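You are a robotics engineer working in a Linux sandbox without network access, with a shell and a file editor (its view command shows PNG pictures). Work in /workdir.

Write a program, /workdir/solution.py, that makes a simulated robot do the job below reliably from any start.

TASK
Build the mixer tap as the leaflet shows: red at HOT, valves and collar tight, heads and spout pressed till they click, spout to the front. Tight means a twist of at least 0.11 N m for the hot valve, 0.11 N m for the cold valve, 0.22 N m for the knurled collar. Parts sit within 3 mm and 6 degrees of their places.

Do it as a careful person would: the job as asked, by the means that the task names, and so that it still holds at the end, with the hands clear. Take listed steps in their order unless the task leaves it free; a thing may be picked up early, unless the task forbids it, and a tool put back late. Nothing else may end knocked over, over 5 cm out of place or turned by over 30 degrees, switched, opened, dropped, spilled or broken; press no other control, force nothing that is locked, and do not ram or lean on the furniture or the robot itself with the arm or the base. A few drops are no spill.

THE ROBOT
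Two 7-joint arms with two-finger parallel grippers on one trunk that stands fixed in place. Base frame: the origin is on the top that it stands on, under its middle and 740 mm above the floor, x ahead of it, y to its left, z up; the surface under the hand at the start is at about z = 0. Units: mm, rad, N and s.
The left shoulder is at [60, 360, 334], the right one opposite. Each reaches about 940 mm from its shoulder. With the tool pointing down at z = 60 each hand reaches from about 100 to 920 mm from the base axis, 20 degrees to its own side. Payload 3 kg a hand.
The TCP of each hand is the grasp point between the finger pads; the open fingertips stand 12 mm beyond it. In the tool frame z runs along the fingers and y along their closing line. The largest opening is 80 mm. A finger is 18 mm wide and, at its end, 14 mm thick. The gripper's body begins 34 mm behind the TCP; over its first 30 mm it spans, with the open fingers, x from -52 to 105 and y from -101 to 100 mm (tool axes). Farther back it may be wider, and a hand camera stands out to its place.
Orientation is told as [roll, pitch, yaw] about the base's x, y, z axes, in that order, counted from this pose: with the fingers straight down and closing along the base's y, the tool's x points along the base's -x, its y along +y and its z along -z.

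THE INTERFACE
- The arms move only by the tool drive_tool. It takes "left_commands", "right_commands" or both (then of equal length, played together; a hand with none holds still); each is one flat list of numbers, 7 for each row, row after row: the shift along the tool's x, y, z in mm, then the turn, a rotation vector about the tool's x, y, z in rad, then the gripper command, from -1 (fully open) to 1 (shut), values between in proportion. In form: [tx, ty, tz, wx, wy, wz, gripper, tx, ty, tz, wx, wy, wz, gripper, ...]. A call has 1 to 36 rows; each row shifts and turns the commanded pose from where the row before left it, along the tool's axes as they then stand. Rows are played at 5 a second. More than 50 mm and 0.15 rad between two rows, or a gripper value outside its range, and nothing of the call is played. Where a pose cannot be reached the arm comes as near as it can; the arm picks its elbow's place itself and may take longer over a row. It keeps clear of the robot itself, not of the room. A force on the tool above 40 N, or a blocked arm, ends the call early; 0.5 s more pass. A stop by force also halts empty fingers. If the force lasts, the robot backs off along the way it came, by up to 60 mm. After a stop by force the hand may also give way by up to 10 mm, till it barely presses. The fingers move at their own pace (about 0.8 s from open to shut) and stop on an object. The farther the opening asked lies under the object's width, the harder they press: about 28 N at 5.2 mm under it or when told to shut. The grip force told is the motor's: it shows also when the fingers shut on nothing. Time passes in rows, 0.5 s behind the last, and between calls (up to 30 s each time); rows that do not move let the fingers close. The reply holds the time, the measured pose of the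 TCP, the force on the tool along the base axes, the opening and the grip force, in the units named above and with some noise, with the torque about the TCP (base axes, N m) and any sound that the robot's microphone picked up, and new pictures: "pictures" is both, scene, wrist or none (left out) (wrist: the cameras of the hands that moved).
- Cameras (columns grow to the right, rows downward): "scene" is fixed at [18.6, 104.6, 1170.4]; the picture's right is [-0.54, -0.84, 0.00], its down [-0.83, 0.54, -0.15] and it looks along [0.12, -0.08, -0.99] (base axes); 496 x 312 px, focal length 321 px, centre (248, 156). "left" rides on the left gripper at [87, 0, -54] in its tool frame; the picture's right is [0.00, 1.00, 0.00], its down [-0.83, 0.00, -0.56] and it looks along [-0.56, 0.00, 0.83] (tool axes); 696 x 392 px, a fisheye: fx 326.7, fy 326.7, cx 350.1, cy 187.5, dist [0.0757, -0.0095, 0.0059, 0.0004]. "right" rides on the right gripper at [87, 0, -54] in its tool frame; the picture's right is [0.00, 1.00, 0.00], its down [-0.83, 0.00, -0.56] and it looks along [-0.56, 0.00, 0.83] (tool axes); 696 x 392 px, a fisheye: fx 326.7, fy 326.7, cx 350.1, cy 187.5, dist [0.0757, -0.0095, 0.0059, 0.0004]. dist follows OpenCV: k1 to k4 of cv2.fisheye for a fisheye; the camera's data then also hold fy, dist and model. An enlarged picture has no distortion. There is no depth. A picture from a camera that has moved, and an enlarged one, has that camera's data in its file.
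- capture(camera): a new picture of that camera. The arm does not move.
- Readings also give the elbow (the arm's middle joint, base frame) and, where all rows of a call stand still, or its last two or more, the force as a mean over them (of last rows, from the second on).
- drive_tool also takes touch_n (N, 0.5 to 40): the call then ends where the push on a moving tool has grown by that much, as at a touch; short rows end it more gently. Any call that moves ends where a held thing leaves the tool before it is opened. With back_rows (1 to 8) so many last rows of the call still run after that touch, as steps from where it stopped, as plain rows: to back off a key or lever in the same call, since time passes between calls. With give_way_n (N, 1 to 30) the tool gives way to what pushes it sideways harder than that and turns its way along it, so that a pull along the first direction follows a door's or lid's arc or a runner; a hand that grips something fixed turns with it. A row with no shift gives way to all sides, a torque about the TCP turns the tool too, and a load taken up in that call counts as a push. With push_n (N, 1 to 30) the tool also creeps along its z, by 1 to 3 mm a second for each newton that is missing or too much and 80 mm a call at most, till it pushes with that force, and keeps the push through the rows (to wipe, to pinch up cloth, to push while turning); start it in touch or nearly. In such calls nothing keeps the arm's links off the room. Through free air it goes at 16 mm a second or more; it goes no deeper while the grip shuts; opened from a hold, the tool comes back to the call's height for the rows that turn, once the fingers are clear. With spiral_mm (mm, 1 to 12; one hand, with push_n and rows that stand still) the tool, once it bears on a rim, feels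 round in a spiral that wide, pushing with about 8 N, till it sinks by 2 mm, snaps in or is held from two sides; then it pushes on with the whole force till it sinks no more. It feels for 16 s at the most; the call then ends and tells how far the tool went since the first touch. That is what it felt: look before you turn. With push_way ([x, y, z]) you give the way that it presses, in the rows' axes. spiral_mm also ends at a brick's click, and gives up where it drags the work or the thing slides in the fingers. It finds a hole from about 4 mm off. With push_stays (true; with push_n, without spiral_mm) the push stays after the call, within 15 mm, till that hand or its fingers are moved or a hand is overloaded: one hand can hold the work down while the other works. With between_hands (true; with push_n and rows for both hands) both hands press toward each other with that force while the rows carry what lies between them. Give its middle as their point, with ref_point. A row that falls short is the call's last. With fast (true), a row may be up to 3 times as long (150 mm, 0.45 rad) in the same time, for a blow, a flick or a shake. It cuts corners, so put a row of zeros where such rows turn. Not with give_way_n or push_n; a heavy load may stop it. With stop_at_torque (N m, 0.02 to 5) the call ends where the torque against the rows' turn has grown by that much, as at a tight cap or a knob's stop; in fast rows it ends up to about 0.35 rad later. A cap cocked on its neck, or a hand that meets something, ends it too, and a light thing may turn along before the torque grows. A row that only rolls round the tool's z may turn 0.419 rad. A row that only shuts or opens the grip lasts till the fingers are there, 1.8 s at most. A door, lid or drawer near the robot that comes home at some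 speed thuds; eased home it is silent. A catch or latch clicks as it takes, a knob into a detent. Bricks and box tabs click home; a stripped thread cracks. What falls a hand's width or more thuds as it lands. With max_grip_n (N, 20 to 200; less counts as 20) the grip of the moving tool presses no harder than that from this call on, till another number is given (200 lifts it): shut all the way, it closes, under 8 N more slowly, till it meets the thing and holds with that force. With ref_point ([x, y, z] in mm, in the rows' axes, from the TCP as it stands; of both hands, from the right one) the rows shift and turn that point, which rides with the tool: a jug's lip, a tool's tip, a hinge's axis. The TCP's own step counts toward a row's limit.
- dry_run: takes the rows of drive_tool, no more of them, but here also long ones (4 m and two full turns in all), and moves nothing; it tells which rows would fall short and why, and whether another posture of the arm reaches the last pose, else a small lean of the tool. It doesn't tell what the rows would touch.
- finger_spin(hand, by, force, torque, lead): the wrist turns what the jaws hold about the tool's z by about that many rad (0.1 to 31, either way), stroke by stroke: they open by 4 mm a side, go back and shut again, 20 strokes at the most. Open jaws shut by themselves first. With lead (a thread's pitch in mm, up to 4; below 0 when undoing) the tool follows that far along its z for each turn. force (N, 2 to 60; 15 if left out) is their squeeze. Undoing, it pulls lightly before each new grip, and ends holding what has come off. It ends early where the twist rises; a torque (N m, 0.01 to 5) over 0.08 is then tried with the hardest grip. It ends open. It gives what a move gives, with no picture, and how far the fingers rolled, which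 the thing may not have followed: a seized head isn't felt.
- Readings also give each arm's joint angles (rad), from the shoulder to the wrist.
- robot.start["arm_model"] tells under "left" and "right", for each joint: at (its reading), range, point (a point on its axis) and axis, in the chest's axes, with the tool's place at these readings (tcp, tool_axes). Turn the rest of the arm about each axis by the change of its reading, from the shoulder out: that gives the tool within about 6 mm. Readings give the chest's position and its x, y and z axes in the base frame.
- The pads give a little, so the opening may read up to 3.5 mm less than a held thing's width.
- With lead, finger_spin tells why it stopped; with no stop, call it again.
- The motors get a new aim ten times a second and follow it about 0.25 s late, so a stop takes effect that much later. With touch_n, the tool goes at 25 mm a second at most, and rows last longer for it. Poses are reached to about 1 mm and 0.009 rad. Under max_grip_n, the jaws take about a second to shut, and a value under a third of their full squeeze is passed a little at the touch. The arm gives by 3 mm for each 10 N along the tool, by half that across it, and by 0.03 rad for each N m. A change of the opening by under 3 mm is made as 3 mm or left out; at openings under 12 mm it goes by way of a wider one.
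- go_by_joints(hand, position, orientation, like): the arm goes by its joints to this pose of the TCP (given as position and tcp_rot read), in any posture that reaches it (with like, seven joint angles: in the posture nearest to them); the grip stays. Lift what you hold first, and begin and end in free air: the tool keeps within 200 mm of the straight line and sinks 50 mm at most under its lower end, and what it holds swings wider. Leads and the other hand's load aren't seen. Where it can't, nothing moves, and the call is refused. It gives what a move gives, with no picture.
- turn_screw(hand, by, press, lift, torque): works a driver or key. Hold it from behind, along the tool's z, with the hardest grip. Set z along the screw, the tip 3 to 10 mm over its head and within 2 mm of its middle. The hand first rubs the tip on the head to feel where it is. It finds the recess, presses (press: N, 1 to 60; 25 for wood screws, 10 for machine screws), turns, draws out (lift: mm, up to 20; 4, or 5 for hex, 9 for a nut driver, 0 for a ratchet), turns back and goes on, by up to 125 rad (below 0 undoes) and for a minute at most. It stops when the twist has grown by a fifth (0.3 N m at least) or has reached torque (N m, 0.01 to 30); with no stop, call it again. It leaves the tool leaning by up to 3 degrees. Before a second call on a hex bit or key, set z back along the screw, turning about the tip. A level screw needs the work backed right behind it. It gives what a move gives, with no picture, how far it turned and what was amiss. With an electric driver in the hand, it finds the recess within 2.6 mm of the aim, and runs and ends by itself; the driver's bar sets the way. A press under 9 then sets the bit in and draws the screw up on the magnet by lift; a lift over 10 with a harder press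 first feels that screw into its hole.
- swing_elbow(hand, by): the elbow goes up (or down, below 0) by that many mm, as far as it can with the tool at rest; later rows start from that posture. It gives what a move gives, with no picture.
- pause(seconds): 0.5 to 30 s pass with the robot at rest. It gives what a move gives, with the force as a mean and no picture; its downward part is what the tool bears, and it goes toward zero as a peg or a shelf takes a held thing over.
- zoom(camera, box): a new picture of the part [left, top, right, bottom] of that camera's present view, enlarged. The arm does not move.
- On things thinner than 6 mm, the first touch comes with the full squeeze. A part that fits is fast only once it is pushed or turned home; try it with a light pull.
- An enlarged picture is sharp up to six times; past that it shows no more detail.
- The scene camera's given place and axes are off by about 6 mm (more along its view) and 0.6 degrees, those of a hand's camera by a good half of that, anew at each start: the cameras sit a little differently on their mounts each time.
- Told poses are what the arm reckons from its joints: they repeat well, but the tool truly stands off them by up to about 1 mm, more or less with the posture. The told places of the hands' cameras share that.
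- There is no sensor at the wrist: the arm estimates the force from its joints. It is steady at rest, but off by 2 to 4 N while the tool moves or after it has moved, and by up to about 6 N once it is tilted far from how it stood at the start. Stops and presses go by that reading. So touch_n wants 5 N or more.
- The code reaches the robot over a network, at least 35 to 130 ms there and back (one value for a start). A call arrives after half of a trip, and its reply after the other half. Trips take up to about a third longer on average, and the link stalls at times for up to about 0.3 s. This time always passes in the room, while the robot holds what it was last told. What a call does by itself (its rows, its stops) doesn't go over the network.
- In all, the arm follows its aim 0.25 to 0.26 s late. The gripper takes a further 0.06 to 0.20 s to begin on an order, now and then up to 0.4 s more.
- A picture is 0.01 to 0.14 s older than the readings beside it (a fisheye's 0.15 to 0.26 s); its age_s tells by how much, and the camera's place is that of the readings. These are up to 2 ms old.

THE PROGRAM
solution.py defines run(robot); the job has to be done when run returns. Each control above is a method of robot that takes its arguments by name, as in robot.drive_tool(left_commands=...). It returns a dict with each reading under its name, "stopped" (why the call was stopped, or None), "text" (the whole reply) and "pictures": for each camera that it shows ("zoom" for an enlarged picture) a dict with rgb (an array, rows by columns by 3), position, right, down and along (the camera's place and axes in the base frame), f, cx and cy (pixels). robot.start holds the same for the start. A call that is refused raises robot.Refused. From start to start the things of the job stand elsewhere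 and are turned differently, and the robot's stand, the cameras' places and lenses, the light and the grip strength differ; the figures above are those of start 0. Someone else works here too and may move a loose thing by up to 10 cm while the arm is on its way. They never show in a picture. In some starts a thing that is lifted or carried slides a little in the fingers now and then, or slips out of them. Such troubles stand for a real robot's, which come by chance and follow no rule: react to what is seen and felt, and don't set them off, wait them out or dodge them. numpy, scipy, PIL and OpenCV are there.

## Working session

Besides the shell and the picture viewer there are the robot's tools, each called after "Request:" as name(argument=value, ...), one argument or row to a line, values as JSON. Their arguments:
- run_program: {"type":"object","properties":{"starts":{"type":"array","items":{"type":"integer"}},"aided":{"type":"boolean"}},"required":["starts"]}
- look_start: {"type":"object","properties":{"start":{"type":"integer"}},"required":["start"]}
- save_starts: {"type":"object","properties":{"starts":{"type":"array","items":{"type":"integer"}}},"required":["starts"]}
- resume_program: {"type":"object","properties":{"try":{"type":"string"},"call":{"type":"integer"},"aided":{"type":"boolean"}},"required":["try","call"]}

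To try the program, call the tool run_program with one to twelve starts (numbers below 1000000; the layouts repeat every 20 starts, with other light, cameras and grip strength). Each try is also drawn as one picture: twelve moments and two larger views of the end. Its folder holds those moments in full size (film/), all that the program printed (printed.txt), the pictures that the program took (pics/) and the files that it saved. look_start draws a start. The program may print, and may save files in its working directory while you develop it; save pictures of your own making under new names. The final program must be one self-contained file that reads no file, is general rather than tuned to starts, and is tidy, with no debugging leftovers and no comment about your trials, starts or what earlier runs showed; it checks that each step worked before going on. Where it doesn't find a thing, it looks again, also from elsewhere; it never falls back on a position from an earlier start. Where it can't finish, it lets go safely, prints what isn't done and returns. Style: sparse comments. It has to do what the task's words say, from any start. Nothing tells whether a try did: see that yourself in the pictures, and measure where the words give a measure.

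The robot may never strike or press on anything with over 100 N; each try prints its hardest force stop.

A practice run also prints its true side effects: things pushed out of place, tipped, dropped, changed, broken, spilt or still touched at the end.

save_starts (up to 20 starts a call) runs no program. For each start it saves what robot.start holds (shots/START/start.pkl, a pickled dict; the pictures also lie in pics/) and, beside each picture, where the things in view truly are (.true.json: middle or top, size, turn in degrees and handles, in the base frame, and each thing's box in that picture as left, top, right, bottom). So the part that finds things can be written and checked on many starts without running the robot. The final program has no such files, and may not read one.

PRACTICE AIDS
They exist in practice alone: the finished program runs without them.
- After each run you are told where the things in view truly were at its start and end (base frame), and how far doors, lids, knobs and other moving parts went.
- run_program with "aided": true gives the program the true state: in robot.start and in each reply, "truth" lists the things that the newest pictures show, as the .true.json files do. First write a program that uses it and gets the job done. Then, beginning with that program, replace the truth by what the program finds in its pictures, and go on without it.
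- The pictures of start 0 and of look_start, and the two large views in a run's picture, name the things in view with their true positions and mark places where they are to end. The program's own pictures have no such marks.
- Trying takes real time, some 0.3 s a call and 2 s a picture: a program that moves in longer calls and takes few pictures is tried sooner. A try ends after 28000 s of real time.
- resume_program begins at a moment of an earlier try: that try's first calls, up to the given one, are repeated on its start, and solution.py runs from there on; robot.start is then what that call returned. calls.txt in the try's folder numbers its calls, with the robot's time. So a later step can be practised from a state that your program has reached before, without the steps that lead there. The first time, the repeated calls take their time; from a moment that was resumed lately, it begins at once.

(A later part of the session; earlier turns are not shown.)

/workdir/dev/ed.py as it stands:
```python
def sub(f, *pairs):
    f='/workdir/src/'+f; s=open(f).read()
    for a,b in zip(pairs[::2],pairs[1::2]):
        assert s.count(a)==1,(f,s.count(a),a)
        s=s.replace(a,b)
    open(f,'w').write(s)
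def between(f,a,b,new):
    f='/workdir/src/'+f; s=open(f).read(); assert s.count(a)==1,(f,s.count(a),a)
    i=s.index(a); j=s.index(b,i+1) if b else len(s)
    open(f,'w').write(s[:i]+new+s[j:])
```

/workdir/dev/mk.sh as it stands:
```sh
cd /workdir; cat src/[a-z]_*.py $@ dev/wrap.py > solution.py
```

Request:
run_program(
  starts=[69,71,81,84,85,88,96,97],
  aided=true,
)

```text
start 69: the program ran to its end; ended at 2161 s after 1167 calls; force stops 0; side effects: none; picture: runs/057_start69/film.png
truly, at the start (base frame, mm): valve shroud middle [420.0, 509.0, 22.0], turned 150.0 degrees; valve shroud middle [188.0, 248.0, 22.0], turned 68.0 degrees; spout bush middle [230.0, 472.0, 13.0], turned -71.0 degrees; hot valve middle [432.0, 603.0, 11.0], turned 81.0 degrees; hot tap head middle [454.0, -111.0, 16.0], turned 149.0 degrees; cold valve middle [315.0, 463.0, 33.0], turned -90.0 degrees; cold tap head middle [182.0, -153.0, 16.0], turned -88.0 degrees; knurled collar middle [114.0, 73.0, 10.0], turned -117.0 degrees; swan neck spout middle [317.0, -50.0, 115.0], turned -90.0 degrees; leaflet middle [559.0, 233.0, 133.0], turned -91.0 degrees
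truly, at the end (base frame, mm): valve shroud middle [420.0, 509.0, 22.0], turned 150.0 degrees; valve shroud middle [188.0, 248.0, 22.0], turned 68.0 degrees; spout bush middle [230.0, 472.0, 13.0], turned -71.0 degrees; hot valve middle [432.0, 603.0, 11.0], turned 81.0 degrees; hot tap head middle [454.0, -111.0, 16.0], turned 149.0 degrees; cold valve middle [275.0, 110.0, 113.0], turned -157.0 degrees; cold tap head middle [182.0, -153.0, 16.0], turned -88.0 degrees; knurled collar middle [114.0, 73.0, 10.0], turned -117.0 degrees; swan neck spout middle [317.0, -50.0, 115.0], turned -90.0 degrees
Trying again: the cold valve does not get tight.
Trying again: the cold valve does not get tight.
Trying again: the cold valve does not get tight.
Trying again: the cold valve does not get tight.
Trying again: the cold valve does not get tight.
Trying again: the cold valve does not get tight.
Trying again: the cold valve does not get tight.
Trying again: the cold valve does not get tight.
Trying again: the cold valve does not get tight.
Trying again: the cold valve does not get tight.
Trying again: the cold valve does not get tight.
Stopped: the cold valve does not get tight. Not fitted: hot valve, cold valve, hot shroud, cold shroud, hot head, cold head, bush, collar, spout.

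start 71: the program ran to its end; ended at 1834 s after 1105 calls; force stops 0; side effects: none; picture: runs/057_start71/film.png
truly, at the start (base frame, mm): valve shroud middle [392.0, 424.0, 22.0], turned -35.0 degrees; valve shroud middle [188.0, 137.0, 22.0], turned 74.0 degrees; spout bush middle [375.0, 196.0, 13.0], turned -87.0 degrees; hot valve middle [311.0, 382.0, 11.0], turned -110.0 degrees; hot tap head middle [310.0, -334.0, 16.0], turned -98.0 degrees; cold valve middle [315.0, 263.0, 33.0], turned -90.0 degrees; cold tap head middle [222.0, -330.0, 16.0], turned -120.0 degrees; knurled collar middle [174.0, -141.0, 10.0], turned -93.0 degrees; swan neck spout middle [317.0, -250.0, 115.0], turned -90.0 degrees; leaflet middle [589.0, 77.0, 133.0], turned -105.0 degrees
truly, at the end (base frame, mm): valve shroud middle [275.0, -91.0, 104.0], turned -122.0 degrees; valve shroud middle [274.0, 91.0, 104.0], turned -166.0 degrees; spout bush middle [275.0, 0.0, 102.0], turned -132.0 degrees; hot valve middle [275.0, 90.0, 113.0], turned 43.0 degrees; hot tap head middle [275.0, 90.0, 143.0], turned -113.0 degrees; cold valve middle [275.0, -90.0, 113.0], turned 150.0 degrees; cold tap head middle [275.0, -90.0, 143.0], turned 15.0 degrees; knurled collar middle [275.0, 0.0, 109.0], turned -36.0 degrees; swan neck spout middle [216.0, 0.0, 195.0], turned -90.0 degrees
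Trying again: the cold valve does not get tight.
Trying again: the cold valve does not get tight.
The cold valve is tight at 0.62 N m.
Trying again: the right arm swings too near to something.
Trying again: the hot valve does not get tight.
The hot valve is tight at 0.64 N m.
The collar is tight at 0.80 N m.

start 81: the program ran to its end; ended at 1354 s after 893 calls; force stops 0; side effects: none; picture: runs/057_start81/film.png
truly, at the start (base frame, mm): valve shroud middle [223.0, 540.0, 22.0], turned -171.0 degrees; valve shroud middle [175.0, 674.0, 22.0], turned 5.0 degrees; spout bush middle [394.0, 243.0, 13.0], turned -30.0 degrees; hot valve middle [299.0, 621.0, 11.0], turned 109.0 degrees; hot tap head middle [369.0, -164.0, 16.0], turned -91.0 degrees; cold valve middle [315.0, 463.0, 33.0], turned -90.0 degrees; cold tap head middle [143.0, -167.0, 16.0], turned 18.0 degrees; knurled collar middle [95.0, 51.0, 10.0], turned -73.0 degrees; swan neck spout middle [317.0, -50.0, 115.0], turned -90.0 degrees; leaflet middle [588.0, 275.0, 133.0], turned -93.0 degrees
truly, at the end (base frame, mm): valve shroud middle [275.0, 110.0, 104.0], turned -140.0 degrees; valve shroud middle [274.0, 290.0, 104.0], turned -99.0 degrees; spout bush middle [275.0, 200.0, 103.0], turned 149.0 degrees; hot tap head middle [275.0, 290.0, 143.0], turned -30.0 degrees; cold tap head middle [275.0, 110.0, 143.0], turned -117.0 degrees; knurled collar middle [275.0, 200.0, 109.0], turned -19.0 degrees; swan neck spout middle [216.0, 200.0, 195.0], turned -90.0 degrees
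The cold valve is tight at 0.74 N m.
The hot valve is tight at 0.71 N m.
Trying again: the bush was not between the fingers.
The collar is tight at 0.84 N m.

start 84: the program ran to its end; ended at 2043 s after 1073 calls; force stops 0; side effects: none; picture: runs/057_start84/film.png
truly, at the start (base frame, mm): valve shroud middle [95.0, 95.0, 22.0], turned 105.0 degrees; valve shroud middle [366.0, 206.0, 22.0], turned -32.0 degrees; spout bush middle [92.0, 179.0, 13.0], turned -63.0 degrees; hot valve middle [333.0, 481.0, 11.0], turned 149.0 degrees; hot tap head middle [296.0, -206.0, 16.0], turned -81.0 degrees; cold valve middle [315.0, 363.0, 33.0], turned -90.0 degrees; knurled collar middle [137.0, -42.0, 10.0], turned -76.0 degrees; swan neck spout middle [317.0, -150.0, 115.0], turned -90.0 degrees; leaflet middle [608.0, 133.0, 133.0], turned -91.0 degrees; thread tape reel middle [740.0, -410.0, 8.0], turned -90.0 degrees
truly, at the end (base frame, mm): valve shroud middle [95.0, 95.0, 22.0], turned 105.0 degrees; valve shroud middle [366.0, 206.0, 22.0], turned -32.0 degrees; spout bush middle [92.0, 179.0, 13.0], turned -63.0 degrees; hot valve middle [333.0, 481.0, 11.0], turned 149.0 degrees; hot tap head middle [296.0, -206.0, 16.0], turned -81.0 degrees; cold valve middle [275.0, 10.0, 113.0], turned -114.0 degrees; cold tap head middle [121.0, -114.0, 16.0], turned 153.0 degrees; knurled collar middle [137.0, -42.0, 10.0], turned -76.0 degrees; swan neck spout middle [317.0, -150.0, 115.0], turned -90.0 degrees
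Trying again: the cold valve does not get tight.
Trying again: the cold valve does not get tight.
Trying again: the cold valve does not get tight.
Trying again: the cold valve does not get tight.
Trying again: the cold valve does not get tight.
Trying again: the cold valve does not get tight.
Trying again: the cold valve does not get tight.
Trying again: the cold valve does not get tight.
Trying again: the cold valve does not get tight.
Trying again: the cold valve does not get tight.
Trying again: the cold valve does not get tight.
Stopped: the cold valve does not get tight. Not fitted: hot valve, cold valve, hot shroud, cold shroud, hot head, cold head, bush, collar, spout.

start 85: the program ran to its end; ended at 1360 s after 828 calls; force stops 0; side effects: none; picture: runs/057_start85/film.png
truly, at the start (base frame, mm): valve shroud middle [412.0, 377.0, 22.0], turned -7.0 degrees; spout bush middle [490.0, 432.0, 13.0], turned -74.0 degrees; hot valve middle [254.0, 569.0, 11.0], turned -175.0 degrees; hot tap head middle [381.0, -260.0, 16.0], turned -114.0 degrees; cold valve middle [315.0, 363.0, 33.0], turned -90.0 degrees; cold tap head middle [268.0, -223.0, 16.0], turned -55.0 degrees; swan neck spout middle [317.0, -150.0, 115.0], turned -90.0 degrees; leaflet middle [544.0, 96.0, 133.0], turned -85.0 degrees; thread tape reel middle [740.0, -410.0, 8.0], turned -90.0 degrees
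truly, at the end (base frame, mm): valve shroud middle [275.0, 10.0, 104.0], turned 176.0 degrees; valve shroud middle [275.0, 192.0, 104.0], turned 19.0 degrees; spout bush middle [275.0, 101.0, 102.0], turned -120.0 degrees; hot tap head middle [275.0, 190.0, 143.0], turned -129.0 degrees; cold tap head middle [275.0, 10.0, 143.0], turned -114.0 degrees; knurled collar middle [275.0, 100.0, 109.0], turned 22.0 degrees; swan neck spout middle [216.0, 99.0, 195.0], turned -89.0 degrees
The cold valve is tight at 0.66 N m.
The hot valve is tight at 0.61 N m.
Trying again: no free way for the right arm.
Trying again: the bush was not between the fingers.
Trying again: the collar slipped out of the fingers.
The collar is tight at 0.82 N m.

start 88: the program ran to its end; ended at 2879 s after 1652 calls; force stops 0; side effects: none; picture: runs/057_start88/film.png
truly, at the start (base frame, mm): valve shroud middle [206.0, 161.0, 22.0], turned 167.0 degrees; valve shroud middle [60.0, -102.0, 22.0], turned 144.0 degrees; spout bush middle [415.0, -68.0, 13.0], turned -124.0 degrees; hot valve middle [315.0, 118.0, 33.0], turned -90.0 degrees; hot tap head middle [358.0, -571.0, 16.0], turned -51.0 degrees; cold valve middle [306.0, -29.0, 11.0], turned 95.0 degrees; cold tap head middle [267.0, -551.0, 16.0], turned -105.0 degrees; knurled collar middle [185.0, -334.0, 10.0], turned -56.0 degrees; swan neck spout middle [317.0, -450.0, 115.0], turned -90.0 degrees; leaflet middle [609.0, -101.0, 133.0], turned -78.0 degrees
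truly, at the end (base frame, mm): valve shroud middle [206.0, 161.0, 22.0], turned 167.0 degrees; valve shroud middle [60.0, -102.0, 22.0], turned 144.0 degrees; spout bush middle [415.0, -68.0, 13.0], turned -124.0 degrees; hot valve middle [275.0, -110.0, 113.0], turned -97.0 degrees; hot tap head middle [358.0, -571.0, 16.0], turned -51.0 degrees; cold valve middle [275.0, -290.0, 113.0], turned -31.0 degrees; cold tap head middle [267.0, -551.0, 16.0], turned -105.0 degrees; knurled collar middle [185.0, -334.0, 10.0], turned -56.0 degrees; swan neck spout middle [317.0, -450.0, 115.0], turned -90.0 degrees
Trying again: the hot valve does not get tight.
Trying again: the hot valve does not get tight.
Trying again: the hot valve does not get tight.
Trying again: the hot valve does not get tight.
Trying again: the hot valve does not get tight.
Trying again: the hot valve does not get tight.
The hot valve is tight at 0.60 N m.
Trying again: no room at the cold valve.
Trying again: the cold valve is not where it was.
Trying again: the cold valve does not get tight.
Trying again: the cold valve does not get tight.
Trying again: the cold valve does not get tight.
Trying again: the cold valve does not get tight.
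Trying again: the cold valve does not get tight.
Trying again: the cold valve does not get tight.
Trying again: the cold valve does not get tight.
Trying again: the cold valve does not get tight.
Trying again: the cold valve does not get tight.
Stopped: the cold valve does not get tight. Not fitted: cold valve, hot shroud, cold shroud, hot head, cold head, bush, collar, spout.

start 96: the program ran to its end; ended at 4053 s after 2307 calls; force stops 1, the hardest at 44 N; side effects: none; picture: runs/057_start96/film.png
truly, at the start (base frame, mm): valve shroud middle [80.0, 134.0, 22.0], turned -34.0 degrees; valve shroud middle [464.0, 243.0, 22.0], turned 94.0 degrees; spout bush middle [370.0, 232.0, 13.0], turned -101.0 degrees; hot valve middle [413.0, 551.0, 11.0], turned 21.0 degrees; hot tap head middle [358.0, -241.0, 16.0], turned -118.0 degrees; cold valve middle [315.0, 363.0, 33.0], turned -90.0 degrees; cold tap head middle [105.0, -190.0, 16.0], turned -130.0 degrees; knurled collar middle [114.0, -97.0, 10.0], turned -105.0 degrees; swan neck spout middle [317.0, -150.0, 115.0], turned -90.0 degrees; leaflet middle [605.0, 54.0, 133.0], turned -91.0 degrees; thread tape reel middle [740.0, -410.0, 8.0], turned -90.0 degrees
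truly, at the end (base frame, mm): valve shroud middle [275.0, 190.0, 104.0], turned -48.0 degrees; valve shroud middle [276.0, 10.0, 104.0], turned 86.0 degrees; spout bush middle [275.0, 100.0, 102.0], turned -164.0 degrees; hot valve middle [275.0, 190.0, 113.0], turned -97.0 degrees; hot tap head middle [275.0, 190.0, 143.0], turned 166.0 degrees; cold valve middle [275.0, 10.0, 113.0], turned -113.0 degrees; cold tap head middle [275.0, 10.0, 143.0], turned 110.0 degrees; knurled collar middle [275.0, 100.0, 109.0], turned 16.0 degrees; swan neck spout middle [216.0, 100.0, 195.0], turned -90.0 degrees
Trying again: the cold valve does not get tight.
Trying again: the cold valve does not get tight.
Trying again: the cold valve does not get tight.
Trying again: the cold valve does not get tight.
Trying again: the cold valve does not get tight.
Trying again: the cold valve does not get tight.
Trying again: the cold valve does not get tight.
Trying again: the cold valve does not get tight.
Trying again: the cold valve does not get tight.
Trying again: the cold valve does not get tight.
The cold valve is tight at 0.67 N m.
Trying again: the hot valve does not get tight.
Trying again: the hot valve does not get tight.
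Trying again: the hot valve does not get tight.
Trying again: the hot valve does not get tight.
Trying again: the hot valve does not get tight.
The hot valve is tight at 0.62 N m.
Trying again: the hot shroud is not where it was.
Trying again: the cold shroud slipped out of the fingers.
Trying again: no free way for the right arm.
Trying again: the collar does not get tight.
Trying again: the collar does not get tight.
Trying again: the collar does not get tight.
Trying again: the collar does not get tight.
The collar is tight at 0.83 N m.

start 97: the program ran to its end; ended at 1998 s after 1218 calls; force stops 0; side effects: none; picture: runs/057_start97/film.png
truly, at the start (base frame, mm): valve shroud middle [321.0, -5.0, 22.0], turned -171.0 degrees; valve shroud middle [320.0, 128.0, 22.0], turned 175.0 degrees; spout bush middle [8.0, 195.0, 13.0], turned 42.0 degrees; hot valve middle [265.0, 368.0, 33.0], turned -90.0 degrees; hot tap head middle [267.0, -295.0, 16.0], turned -71.0 degrees; cold valve middle [265.0, 313.0, 33.0], turned -90.0 degrees; cold tap head middle [92.0, -167.0, 16.0], turned -67.0 degrees; knurled collar middle [163.0, -175.0, 10.0], turned -90.0 degrees; swan neck spout middle [267.0, -200.0, 115.0], turned -90.0 degrees; leaflet middle [534.0, -19.0, 133.0], turned -79.0 degrees; thread tape reel middle [690.0, -460.0, 8.0], turned -90.0 degrees
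truly, at the end (base frame, mm): valve shroud middle [224.0, -40.0, 104.0], turned 173.0 degrees; valve shroud middle [224.0, 141.0, 104.0], turned 161.0 degrees; spout bush middle [225.0, 50.0, 103.0], turned 26.0 degrees; hot valve middle [225.0, 140.0, 113.0], turned -135.0 degrees; hot tap head middle [225.0, 140.0, 143.0], turned -86.0 degrees; cold valve middle [225.0, -40.0, 113.0], turned -165.0 degrees; cold tap head middle [225.0, -40.0, 143.0], turned -82.0 degrees; knurled collar middle [225.0, 50.0, 109.0], turned -63.0 degrees; swan neck spout middle [166.0, 50.0, 195.0], turned -90.0 degrees
Trying again: the hot valve does not get tight.
Trying again: the hot valve does not get tight.
Trying again: the hot valve does not get tight.
The hot valve is tight at 0.64 N m.
Trying again: the cold valve does not get tight.
Trying again: the cold valve does not get tight.
Trying again: the cold valve does not get tight.
The cold valve is tight at 0.61 N m.
The collar is tight at 1.02 N m.
```

```bash
cd /workdir; grep -n "twist" src/*.py; grep "# twists" runs/057_*/log.txt | cut -c1-200 | head -60
```

```text
src/d_arm.py:44:    twist = property(lambda self: self.read('torque')[2])
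src/d_arm.py:75:        twist = Rotation.from_matrix(self.R.T @ R).as_rotvec()
src/d_arm.py:77:        n = int(np.clip(np.ceil(max(np.linalg.norm(shift) / step, np.linalg.norm(twist) / 0.12)), 1, 34))
src/d_arm.py:78:        return [[*(shift / n @ self.R @ rotation(twist * i / n)), *(twist / n)] for i in range(n)]
src/f_parts.py:119:    width = grip_height = entry = rest = home = twist = target = on_side = None
src/f_parts.py:290:    entry, rest, home, twist = 102, 90, 84, 0.4
src/f_parts.py:360:    entry, rest, home, twist = 115, 105.3, 99.1, 0.5
src/j_job.py:90:        Gives the twist that it withstood then, or 0 if it still turns.
src/j_job.py:92:        arm, twists = stance.arm, []
src/j_job.py:96:        bears = arm.roll(STROKE, stop_at_torque=part.twist + 0.3)['stopped']
src/j_job.py:101:            twists.append(arm.twist)
src/j_job.py:104:        note('twists', np.array(twists) - arm.twist, slips) if twists else 0
src/j_job.py:105:        return max(twists) - arm.twist if slips else 0.
src/j_job.py:109:        arm, height, twist = stance.arm, self.feel_height(stance, part), 0.
src/j_job.py:112:        while twist < MARGIN * part.twist and height > part.home - 4:
src/j_job.py:113:            twist = self.stroke(stance, part)
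src/j_job.py:117:        if twist < MARGIN * part.twist:
src/j_job.py:120:        print(f'The {part.name} is tight at {twist:.2f} N m.')
src/j_job.py:137:        if part.twist:
runs/057_start69/log.txt:   # twists [0.27 0.12] True
runs/057_start69/log.txt:   # twists [0.34 0.33] True
runs/057_start69/log.txt:   # twists [0.47 0.31] True
runs/057_start69/log.txt:   # twists [0.43 0.37] True
runs/057_start69/log.txt:   # twists [0.31 0.46] True
runs/057_start69/log.txt:   # twists [0.4  0.28] True
runs/057_start69/log.txt:   # twists [0.39 0.41] True
runs/057_start71/log.txt:   # twists [0.53] True
runs/057_start71/log.txt:   # twists [0.55] True
runs/057_start71/log.txt:   # twists [0.51] True
runs/057_start71/log.txt:   # twists [0.44] True
runs/057_start71/log.txt:   # twists [0.51] True
runs/057_start71/log.txt:   # twists [0.62] True
runs/057_start71/log.txt:   # twists [0.59 0.42] True
runs/057_start71/log.txt:   # twists [0.45 0.48] True
runs/057_start71/log.txt:   # twists [0.4  0.47] True
runs/057_start71/log.txt:   # twists [0.58 0.52] True
runs/057_start71/log.txt:   # twists [0.41 0.4 ] True
runs/057_start71/log.txt:   # twists [0.43 0.45] True
runs/057_start71/log.txt:   # twists [0.64 0.48] True
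runs/057_start71/log.txt:   # twists [0.42 0.41] True
runs/057_start71/log.txt:   # twists [0.8  0.44] True
runs/057_start81/log.txt:   # twists [0.49 0.23] True
runs/057_start81/log.txt:   # twists [0.52] True
runs/057_start81/log.txt:   # twists [0.53 0.43] True
runs/057_start81/log.txt:   # twists [0.74 0.41] True
runs/057_start81/log.txt:   # twists [0.43] True
runs/057_start81/log.txt:   # twists [0.55 0.45] True
runs/057_start81/log.txt:   # twists [0.71 0.42] True
runs/057_start81/log.txt:   # twists [0.55 0.45 0.41] True
runs/057_start81/log.txt:   # twists [ 0.6   0.43  0.39  0.22 -0.08  0.84  0.64  0.61] True
runs/057_start84/log.txt:   # twists [0.52 0.36] True
runs/057_start84/log.txt:   # twists [0.23 0.32] True
runs/057_start84/log.txt:   # twists [0.41] True
runs/057_start84/log.txt:   # twists [0.33 0.35] True
runs/057_start84/log.txt:   # twists [0.36] True
runs/057_start84/log.txt:   # twists [0.36 0.31] True
runs/057_start85/log.txt:   # twists [0.33 0.46] True
runs/057_start85/log.txt:   # twists [0.55] True
runs/057_start85/log.txt:   # twists [0.49] True
runs/057_start85/log.txt:   # twists [0.66 0.52] True
runs/057_start85/log.txt:   # twists [0.51 0.55] True
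runs/057_start85/log.txt:   # twists [0.61 0.55] True
runs/057_start85/log.txt:   # twists [0.32 0.34] True
runs/057_start85/log.txt:   # twists [0.82 0.47] True
runs/057_start88/log.txt:   # twists [0.55 0.38] True
runs/057_start88/log.txt:   # twists [0.44 0.39] True
runs/057_start88/log.txt:   # twists [0.48 0.43] True
runs/057_start88/log.txt:   # twists [0.42 0.37] True
runs/057_start88/log.txt:   # twists [0.28 0.43] True
runs/057_start88/log.txt:   # twists [0.53 0.48] True
runs/057_start88/log.txt:   # twists [0.54 0.39] True
runs/057_start88/log.txt:   # twists [0.58 0.4 ] True
runs/057_start88/log.txt:   # twists [0.5  0.48] True
runs/057_start88/log.txt:   # twists [0.48 0.33] True
runs/057_start88/log.txt:   # twists [0.36 0.35] True
runs/057_start88/log.txt:   # twists [0.45 0.32] True
runs/057_start88/log.txt:   # twists [0.43 0.43] True
runs/057_start88/log.txt:   # twists [0.52 0.46] True
runs/057_start88/log.txt:   # twists [0.58 0.43] True
```

```bash
cd /workdir; cat src/j_job.py
```

```text
# ---------------------------------------------------------------- building

TRIES = 12
PITCH = 2.
STROKE = np.pi / 3
SWEEP = STROKE / 2 + 0.1
MARGIN = 1.5


class Builder:
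    """The leaflet's steps, each checked and tried again after a setback."""

    def __init__(self, robot):
        readings = dict(robot.start)
        self.robot = robot
        self.room = Room({side: Arm(robot, side, readings) for side in OTHER})
        self.arms = list(self.room.arms.values())
        self.stages = [[Valve('hot valve', HOT, 'red'), Valve('cold valve', COLD, 'blue')],
                       [Shroud('hot shroud', HOT), Shroud('cold shroud', COLD)],
                       [Head('hot head', HOT, 'red'), Head('cold head', COLD, 'blue')],
                       [Bush('bush', MIDDLE)], [Collar('collar', MIDDLE)], [Spout('spout', MIDDLE)]]
        self.undone = sum(self.stages, [])
        self.bench = Bench(self.room, self.undone)
        self.hands = Handler(self.room, self.bench)

    def aim(self, arm, part):
        """The seat's axis, measured anew from where the hand stands if it shows a clear rim."""
        spot = self.bench.seat(part.seat)
        if part.target is not None:
            score, found, _ = part.target.trace(arm.close_up(spot + part.entry * UP, 30), upright(), spot[:2], [1, 1], 2.5)
            note('aim', score, found, found - spot)
            if score > 0.6 and flat_distance(found, spot) < 2.5:
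                return (spot + 2 * found) / 3
        return spot

    def insert(self, stance, axes):
        arm, part = stance.arm, stance.arm.load.part
        p, R = arm.load.tool_pose(self.aim(arm, part) + part.rest * UP, axes)
        depth = part.entry - part.rest
        slack = depth - 5 if part.clicks else 4
        arm.clicked = False
        self.hands.lower(stance, p, R, depth + 6, slack)
        note('short', arm.p - p)
        if isinstance(part, Spout) and arm.p[2] - p[2] < depth / 2:
            self.check_front(arm)
        for _ in range(3):
            if part.clicks and not arm.clicked and arm.p[2] - p[2] < slack + 2:
                arm.push_down(30, give_way_n=3)
        if part.clicks and not arm.clicked and arm.p[2] - p[2] < 5:
            arm.line(arm.p - 16 * UP, arm.R, step=1, touch_n=34)
        if not (arm.clicked if part.clicks else arm.p[2] - p[2] < slack):
            raise Setback(f'the {part.name} did not go home')
        self.bench.loose.remove(part)
        self.hands.let_go(arm)

    def check_front(self, arm):
        """The spout locks as it clicks, so one that points aside or is badly held is let go in its seat to be taken anew."""
        self.hands.check_hold(arm)
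        outlet = arm.R @ arm.load.axes[:, 0] @ self.bench.axes
        note('front', outlet)
        if outlet[0] > 0 or abs(outlet[1]) > 0.045 or arm.load.off_axis:
            self.hands.let_go(arm)
            raise Setback('the spout needs a new grip')

    def stand_over(self, part, sweep=0.):
        grips = grips_at(self.bench.seat(part.seat) + (part.home + part.grip_height + 2) * UP, ROUND, 0, part.width + 10)
        stance = required(self.room.stance(self.arms, grips, HOVER * UP, [part.name, 'seats'], sweep), f'no room over the {part.name}')
        stance.arm.set_opening(stance.opening)
        self.room.take_up(stance)
        return stance

    def feel_height(self, stance, part):
        """The height of a fitted part's foot, from a light touch on its top."""
        arm, offset = stance.arm, part.height + FINGERTIP
        arm.set_opening(1)
        self.hands.descend(stance._replace(hover=stance.p), at_height(stance.p, arm.p[2]), stance.R)
        arm.way_out = stance.hover
        arm.line(at_height(stance.p, part.home + offset - 4), stance.R, step=2, touch_n=7)
        height = arm.p[2] - offset
        arm.withdraw()
        note('felt', part.name, height)
        return height

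    @staticmethod
    def stroke(stance, part):
        """Turns the part by one stroke and, once it bears, on in short steps until the fingers ride up its corners.

        Gives the twist that it withstood then, or 0 if it still turns.
        """
        arm, twists = stance.arm, []
        arm.roll(arm.angle_to(stance.R) - SWEEP)
        arm.set_opening(0)
        flats = arm.opening
        bears = arm.roll(STROKE, stop_at_torque=part.twist + 0.3)['stopped']
        slips = False
        while bears and not slips and arm.angle_to(stance.R) > -SWEEP:
            flats = min(flats, arm.opening)
            arm.roll(0.1)
            twists.append(arm.twist)
            slips = arm.opening > flats + 1
        arm.set_opening(stance.opening)
        note('twists', np.array(twists) - arm.twist, slips) if twists else 0
        return max(twists) - arm.twist if slips else 0.

    def tighten(self, part):
        stance = self.stand_over(part, SWEEP)
        arm, height, twist = stance.arm, self.feel_height(stance, part), 0.
        arm.set_opening(stance.opening)
        self.hands.descend(stance, stance.p + max(height + 1 - part.rest, 0) * UP, stance.R)
        while twist < MARGIN * part.twist and height > part.home - 4:
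            twist = self.stroke(stance, part)
            height -= PITCH * STROKE / (2 * np.pi)
        arm.roll(arm.angle_to(stance.R))
        arm.withdraw()
        if twist < MARGIN * part.twist:
            raise Setback(f'the {part.name} does not get tight')
        self.confirm_home(stance, part)
        print(f'The {part.name} is tight at {twist:.2f} N m.')

    def confirm_home(self, stance, part):
        height = self.feel_height(stance, part)
        self.bench.note(part, self.bench.seat(part.seat) + height * UP, np.eye(3))
        if abs(height - part.home) > 1.5:
            raise Setback(f'the {part.name} is not home')

    def fit(self, part):
        if part in self.bench.loose:
            holder = next((arm for arm in self.arms if arm.load and arm.load.part is part), None)
            if holder is None:
                self.empty_hands()
                for other in self.bench.loose:
                    if other.name not in self.room.solids and (other is part or other.foot is not None):
                        self.bench.find_again(other)
            self.insert(*self.hands.bring(holder or self.hands.fetch(part)))
        if part.twist:
            self.tighten(part)
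        if isinstance(part, Bush):
            self.confirm_home(self.stand_over(part), part)
        done(self, part)
        self.undone.remove(part)

    def back_off(self):
        for arm in self.arms:
            if arm.load is None and arm.asked_opening < 5:
                arm.set_opening(min(arm.opening + 14, 80))
            arm.withdraw()

    def persist(self, step, *part):
        for tries_left in range(TRIES - 1, -1, -1):
            try:
                self.back_off()
                if tries_left % 3 == 0:
                    self.empty_hands()
                return step(*part)
            except (Setback, self.robot.Refused) as setback:
                note('SETBACK', setback)
                if isinstance(setback, Missing):
                    self.bench.forget(setback.part)
                if not tries_left:
                    raise
                print(f'Trying again: {setback}.')

    def empty_hands(self):
        for arm in self.arms:
            if arm.load:
                self.hands.put_away(arm)

    def build(self):
        for arm in self.arms:
            arm.calibrate()
        self.persist(self.bench.survey)
        self.persist(self.bench.measure_seats)
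        for stage in self.stages:
            for part in sorted(stage, key=lambda part: not part.stands):
                self.persist(self.fit, part)

    def stand_clear(self):
        self.empty_hands()
        for arm in self.arms:
            self.room.park(arm)


def run(robot):
    builder = Builder(robot)
    try:
        builder.build()
    except (Setback, Lost, robot.Refused) as setback:
        print(f'Stopped: {setback}. Not fitted: {", ".join(part.name for part in builder.undone)}.')
    try:
        builder.persist(builder.stand_clear)
    except (Setback, robot.Refused) as setback:
        print(f'The hands are not parked: {setback}.')
```

```bash
cd /workdir; for s in 69 71 81 84 85 88 96 97; do echo "== $s"; grep -E "# twists|# felt|SETBACK" runs/057_start$s/log.txt | sed -e 's/   # //' | awk '{printf "%s | ", $0} END{print ""}' | sed -e 's/twists //g' -e 's/ True//g' | cut -c1-900; done; grep -n -i "stop.*force\|above 40" runs/057_start96/log.txt | head -5 | cut -c1-250
```

```text
== 69
felt cold valve 90.5 | SETBACK the cold valve does not get tight | felt cold valve 85.2 | [0.27 0.12] | SETBACK the cold valve does not get tight | felt cold valve 85.0 | [0.34 0.33] | SETBACK the cold valve does not get tight | felt cold valve 85.1 | SETBACK the cold valve does not get tight | felt cold valve 85.0 | SETBACK the cold valve does not get tight | felt cold valve 85.2 | SETBACK the cold valve does not get tight | felt cold valve 85.2 | [0.47 0.31] | SETBACK the cold valve does not get tight | felt cold valve 85.1 | [0.43 0.37] | SETBACK the cold valve does not get tight | felt cold valve 85.2 | [0.31 0.46] | SETBACK the cold valve does not get tight | felt cold valve 85.1 | [0.4  0.28] | SETBACK the cold valve does not get tight | felt cold valve 85.0 |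 SETBACK the cold valve does not get tight | felt cold valve 84.8 | [0.39 0.41] | SETBACK the cold valve does not get tight 
== 71
felt cold valve 90.0 | [0.53] | SETBACK the cold valve does not get tight | felt cold valve 84.5 | [0.55] | [0.51] | [0.44] | [0.51] | SETBACK the cold valve does not get tight | felt cold valve 84.6 | [0.62] | felt cold valve 84.6 | SETBACK the right arm swings too near to something | felt hot valve 90.0 | [0.59 0.42] | [0.45 0.48] | SETBACK the hot valve does not get tight | felt hot valve 84.7 | [0.4  0.47] | [0.58 0.52] | [0.41 0.4 ] | [0.43 0.45] | [0.64 0.48] | felt hot valve 84.8 | felt bush 90.5 | felt collar 105.6 | [0.42 0.41] | [0.8  0.44] | felt collar 99.4 | 
== 81
felt cold valve 89.2 | [0.49 0.23] | [0.52] | [0.53 0.43] | [0.74 0.41] | felt cold valve 83.8 | felt hot valve 89.5 | [0.43] | [0.55 0.45] | [0.71 0.42] | felt hot valve 84.2 | SETBACK the bush was not between the fingers | felt bush 89.4 | felt collar 104.6 | [0.55 0.45 0.41] | [ 0.6   0.43  0.39  0.22 -0.08  0.84  0.64  0.61] | felt collar 98.7 | 
== 84
felt cold valve 90.0 | SETBACK the cold valve does not get tight | felt cold valve 84.6 | SETBACK the cold valve does not get tight | felt cold valve 84.6 | SETBACK the cold valve does not get tight | felt cold valve 84.6 | SETBACK the cold valve does not get tight | felt cold valve 84.7 | [0.52 0.36] | SETBACK the cold valve does not get tight | felt cold valve 84.6 | [0.23 0.32] | [0.41] | [0.33 0.35] | SETBACK the cold valve does not get tight | felt cold valve 84.6 | SETBACK the cold valve does not get tight | felt cold valve 84.5 | SETBACK the cold valve does not get tight | felt cold valve 84.6 | SETBACK the cold valve does not get tight | felt cold valve 84.5 | SETBACK the cold valve does not get tight | felt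 cold valve 84.7 | [0.36] | SETBACK the cold valve does not get tight | felt cold valve 84.7 | [0.36 0.31] | SETBACK the cold valve does not get tight | 
== 85
felt cold valve 89.9 | [0.33 0.46] | [0.55] | [0.49] | [0.66 0.52] | felt cold valve 84.4 | felt hot valve 89.7 | [0.51 0.55] | [0.61 0.55] | felt hot valve 84.3 | SETBACK no free way for the right arm | SETBACK the bush was not between the fingers | felt bush 90.3 | SETBACK the collar slipped out of the fingers | felt collar 105.1 | [0.32 0.34] | [0.82 0.47] | felt collar 99.1 | 
== 88
felt hot valve 90.3 | [0.55 0.38] | SETBACK the hot valve does not get tight | felt hot valve 84.9 | [0.44 0.39] | [0.48 0.43] | [0.42 0.37] | [0.28 0.43] | SETBACK the hot valve does not get tight | felt hot valve 84.8 | [0.53 0.48] | [0.54 0.39] | [0.58 0.4 ] | SETBACK the hot valve does not get tight | felt hot valve 84.8 | [0.5  0.48] | [0.48 0.33] | SETBACK the hot valve does not get tight | felt hot valve 84.9 | [0.36 0.35] | SETBACK the hot valve does not get tight | felt hot valve 85.0 | [0.45 0.32] | [0.43 0.43] | [0.52 0.46] | [0.58 0.43] | SETBACK the hot valve does not get tight | felt hot valve 84.9 | [0.6 0.4] | felt hot valve 85.0 | SETBACK no room at the cold valve | SETBACK the cold valve is not where it was | felt cold valve 90.1 | SETBACK the cold valve does not get tight | felt cold valve 85.0 | SETBACK the cold valve does not get tight | felt cold valve 84.9 | [0.51]
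== 96
felt cold valve 89.9 | [0.56 0.36] | [0.35 0.42] | [0.48] | SETBACK the cold valve does not get tight | felt cold valve 84.2 | [0.43 0.44] | SETBACK the cold valve does not get tight | felt cold valve 84.4 | SETBACK the cold valve does not get tight | felt cold valve 84.5 | [0.42] | [0.48] | [0.39 0.42] | SETBACK the cold valve does not get tight | felt cold valve 84.5 | [0.45 0.32] | [0.36 0.45] | SETBACK the cold valve does not get tight | felt cold valve 84.5 | SETBACK the cold valve does not get tight | felt cold valve 84.4 | [0.43] | [0.59 0.43] | [0.48 0.42] | [0.59 0.41] | [0.43 0.34] | SETBACK the cold valve does not get tight | felt cold valve 84.2 | [0.52 0.41] | [0.59 0.43] | SETBACK the cold valve does not get tight | felt cold valve 84.5 | [0.54 0.37] | [0.57 0.37] | [0.49 0.37] | [0.35 0.41] | SETBACK the cold valve does not get tight | felt cold valve 84.6 | [0.54 0.37] | 
== 97
felt hot valve 89.9 | [0.43] | [0.48 0.44] | SETBACK the hot valve does not get tight | felt hot valve 84.5 | [0.52 0.47] | [0.43 0.47] | SETBACK the hot valve does not get tight | felt hot valve 84.6 | [0.49 0.47] | [0.34 0.31] | [0.49 0.56] | SETBACK the hot valve does not get tight | felt hot valve 84.5 | [0.64 0.55] | felt hot valve 84.5 | felt cold valve 89.6 | [0.48 0.42] | SETBACK the cold valve does not get tight | felt cold valve 84.1 | [0.3  0.42] | [0.54 0.41] | SETBACK the cold valve does not get tight | felt cold valve 84.2 | [0.55 0.44] | SETBACK the cold valve does not get tight | felt cold valve 84.3 | [0.6  0.42] | [0.61 0.38] | felt cold valve 84.2 | felt bush 90.4 | felt collar 105.4 | [0.72 0.53 0.45 0.24 0.15 0.66 1.02 0.93] | felt collar 99.2 | 
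100:132 line<lower<insert drive r {'right_commands': 10, 'touch_n': 6} 138.9 [275.0, 9.7, 124.8] [0.003, 0.054, 2.217] F [1.0, 0.0, -0.4] Tz 0.1 w 20.6 q [ 0.88  0.07  0.16  2.62 -0.13  0.48 -1.06] stopped in row 10 (right hand): the force on the too
113:144 line<feel_height<tighten drive l {'left_commands': 17, 'touch_n': 7} 159.6 [274.7, 9.6, 159.9] [0.0, 0.002, -0.262] F [0.6, 1.1, 1.6] Tz 0.14 w 0.0 q [ 1.1  -0.08 -0.09  2.69 -0.01  0.54  0.77] stopped in row 14 (left hand): the force on the 
258:284 line<feel_height<tighten drive l {'left_commands': 17, 'touch_n': 7} 433.0 [274.2, 9.7, 154.2] [0.0, -0.005, -0.255] F [0.3, 1.2, 0.7] Tz 0.12 w 0.0 q [ 1.09 -0.07 -0.07  2.7  -0.02  0.51  0.78] stopped in row 17 (left hand): the force on the
331:354 line<feel_height<tighten drive l {'left_commands': 17, 'touch_n': 7} 562.2 [274.5, 9.2, 154.4] [0.002, 0.0, -0.262] F [0.1, 0.7, 2.3] Tz 0.1 w 0.0 q [ 1.11 -0.06 -0.09  2.69 -0.01  0.52  0.77] stopped in row 17 (left hand): the force on the t
404:425 line<feel_height<tighten drive l {'left_commands': 17, 'touch_n': 7} 701.8 [275.1, 9.9, 154.5] [-0.002, 0.005, -0.265] F [1.1, 0.3, 1.5] Tz 0.09 w 0.0 q [ 1.1  -0.06 -0.08  2.69 -0.    0.52  0.75] stopped in row 17 (left hand): the force on t
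```

```bash
cd /workdir/dev; python - <<'E'
from ed import *
sub('f_parts.py','102, 90, 84, 0.4','102, 90, 84, 0.11')
sub('f_parts.py','115, 105.3, 99.1, 0.5','115, 105.3, 99.1, 0.22')
sub('j_job.py','MARGIN = 1.5','MARGIN = 2')
E
cd ..; grep -n "twist = " src/f_parts.py; grep -n "MARGIN =" src/*.py; grep -n -E "4[0-9](\.[0-9])? N" runs/057_start96/log.txt | cut -c1-420 | head -4; sh dev/mk.sh; ls -la solution.py
```

```text
119:    width = grip_height = entry = rest = home = twist = target = on_side = None
290:    entry, rest, home, twist = 102, 90, 84, 0.11
360:    entry, rest, home, twist = 115, 105.3, 99.1, 0.22
src/j_job.py:9:MARGIN = 2
2033:1967 roll<stroke<tighten drive r  3450.7 [272.9, 122.8, 122.6] [-0.007, -0.051, 1.643] F [-0.4, 18.0, 0.6] Tz 0.01 w 29.0 q [ 0.89  0.29  0.25  2.34 -0.11  0.48 -0.42] stopped in row 1 (right hand): the force on the tool passed its limit at 44 N (the readings are from after the stop); the commanded pose is now the measured one
-rw-r--r-- 1 agent agent 109293 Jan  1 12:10 solution.py
```

```bash
cd /workdir; sed -n 2018,2038p runs/057_start96/log.txt | cut -c1-175; grep -n "SETBACK" runs/057_start96/log.txt | tail -5
```

```text
   # twists [0.73 0.43] True
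1954 roll<stroke<tighten drive r  3435.3 [273.3, 101.7, 121.2] [-0.003, 0.0, 2.458] F [1.4, -0.6, 1.9] Tz -0.06 w 53.2 q [ 0.78  0.26  0.34  2.37 -0.18  0.52 -1.19]
1955 set_opening<stroke<tighten drive r  3436.8 [272.9, 101.4, 121.1] [-0.002, 0.0, 2.456] F [2.0, 1.3, 1.9] Tz -0.18 w 41.3 q [ 0.78  0.26  0.34  2.37 -0.18  0.53 -1.19]
1956 roll<stroke<tighten drive r {'right_commands': 10, 'stop_at_torque': 0.8} 3437.9 [272.5, 102.2, 121.4] [-0.002, 0.0, 2.336] F [-0.1, 1.3, -0.1] Tz 0.39 w 40.9 q [ 0.8   0
1957 roll<stroke<tighten drive r  3438.7 [271.6, 103.6, 121.0] [-0.001, 0.0, 2.257] F [1.1, 1.5, 1.0] Tz 0.5 w 41.3 q [ 0.81  0.26  0.32  2.37 -0.16  0.53 -1.  ]
1958 roll<stroke<tighten drive r  3439.5 [271.2, 105.5, 121.4] [-0.003, -0.005, 2.159] F [1.7, 9.9, 0.5] Tz 0.7 w 42.0 q [ 0.83  0.26  0.3   2.37 -0.15  0.52 -0.91]
1959 set_opening<stroke<tighten drive r  3441.2 [271.1, 105.6, 121.3] [-0.003, -0.007, 2.162] F [2.1, -0.8, 0.1] Tz -0.01 w 52.8 q [ 0.82  0.26  0.3   2.37 -0.15  0.52 -0.91]
   # twists [0.51 0.71] True
1960 roll<stroke<tighten drive r  3442.4 [272.4, 102.1, 121.1] [-0.002, 0.0, 2.431] F [1.6, -0.4, 0.5] Tz -0.02 w 52.8 q [ 0.78  0.26  0.35  2.37 -0.18  0.53 -1.16]
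1961 set_opening<stroke<tighten drive r  3444.3 [272.3, 102.3, 121.1] [0.0, 0.0, 2.421] F [1.0, 0.9, -0.2] Tz -0.22 w 40.6 q [ 0.78  0.26  0.35  2.37 -0.18  0.53 -1.15]
1962 roll<stroke<tighten drive r {'right_commands': 10, 'stop_at_torque': 0.8} 3446.3 [270.6, 106.8, 121.3] [-0.004, -0.005, 2.105] F [1.4, -0.2, -0.2] Tz 0.01 w 42.0 q [ 0.82
1963 roll<stroke<tighten drive r  3447.1 [270.7, 109.0, 121.5] [-0.003, -0.012, 2.014] F [0.4, 10.2, 0.3] Tz 0.15 w 41.3 q [ 0.84  0.27  0.3   2.36 -0.14  0.52 -0.77]
1964 roll<stroke<tighten drive r  3447.9 [271.2, 111.0, 121.5] [-0.005, -0.021, 1.921] F [4.4, 17.2, 0.6] Tz 0.48 w 40.2 q [ 0.85  0.27  0.29  2.36 -0.13  0.51 -0.68]
1965 roll<stroke<tighten drive r  3448.8 [271.4, 113.1, 121.7] [-0.002, -0.023, 1.829] F [7.8, 25.1, -1.0] Tz 0.66 w 39.9 q [ 0.86  0.28  0.28  2.35 -0.12  0.51 -0.6 ]
1966 roll<stroke<tighten drive r  3449.6 [272.3, 115.0, 121.5] [-0.003, -0.031, 1.73] F [7.6, 30.5, -3.4] Tz 0.32 w 39.5 q [ 0.87  0.28  0.26  2.35 -0.12  0.5  -0.5 ]
1967 roll<stroke<tighten drive r  3450.7 [272.9, 122.8, 122.6] [-0.007, -0.051, 1.643] F [-0.4, 18.0, 0.6] Tz 0.01 w 29.0 q [ 0.89  0.29  0.25  2.34 -0.11  0.48 -0.42] stopped
1968 roll<stroke<tighten drive r  3451.5 [272.9, 129.4, 125.3] [-0.002, -0.07, 1.543] F [-8.2, 36.0, 2.3] Tz -0.03 w 2.1 q [ 0.9   0.29  0.24  2.33 -0.09  0.47 -0.32]
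1969 roll<stroke<tighten drive r  3452.5 [273.1, 129.5, 125.5] [0.004, -0.073, 1.508] F [1.5, 3.2, -1.2] Tz 0.07 w 0.0 q [ 0.9   0.29  0.24  2.33 -0.09  0.47 -0.3 ] stopped in
1970 roll<stroke<tighten drive r  3453.3 [273.0, 129.5, 125.5] [0.012, -0.07, 1.409] F [0.4, 2.3, -0.3] Tz 0.03 w 0.0 q [ 0.92  0.29  0.23  2.33 -0.08  0.47 -0.21]
1971 roll<stroke<tighten drive r  3454.1 [273.6, 129.6, 125.7] [0.016, -0.073, 1.309] F [5.2, 5.4, -2.9] Tz 0.18 w 0.0 q [ 0.93  0.29  0.21  2.33 -0.07  0.46 -0.11]
1972 roll<stroke<tighten drive r  3454.9 [274.8, 130.6, 125.6] [0.025, -0.068, 1.213] F [8.4, 6.3, -2.1] Tz 0.27 w 0.0 q [ 0.95  0.29  0.2   2.33 -0.06  0.47 -0.03]
1712:   # SETBACK no free way for the right arm
2048:   # SETBACK the collar does not get tight
2140:   # SETBACK the collar does not get tight
2231:   # SETBACK the collar does not get tight
2309:   # SETBACK the collar does not get tight
```

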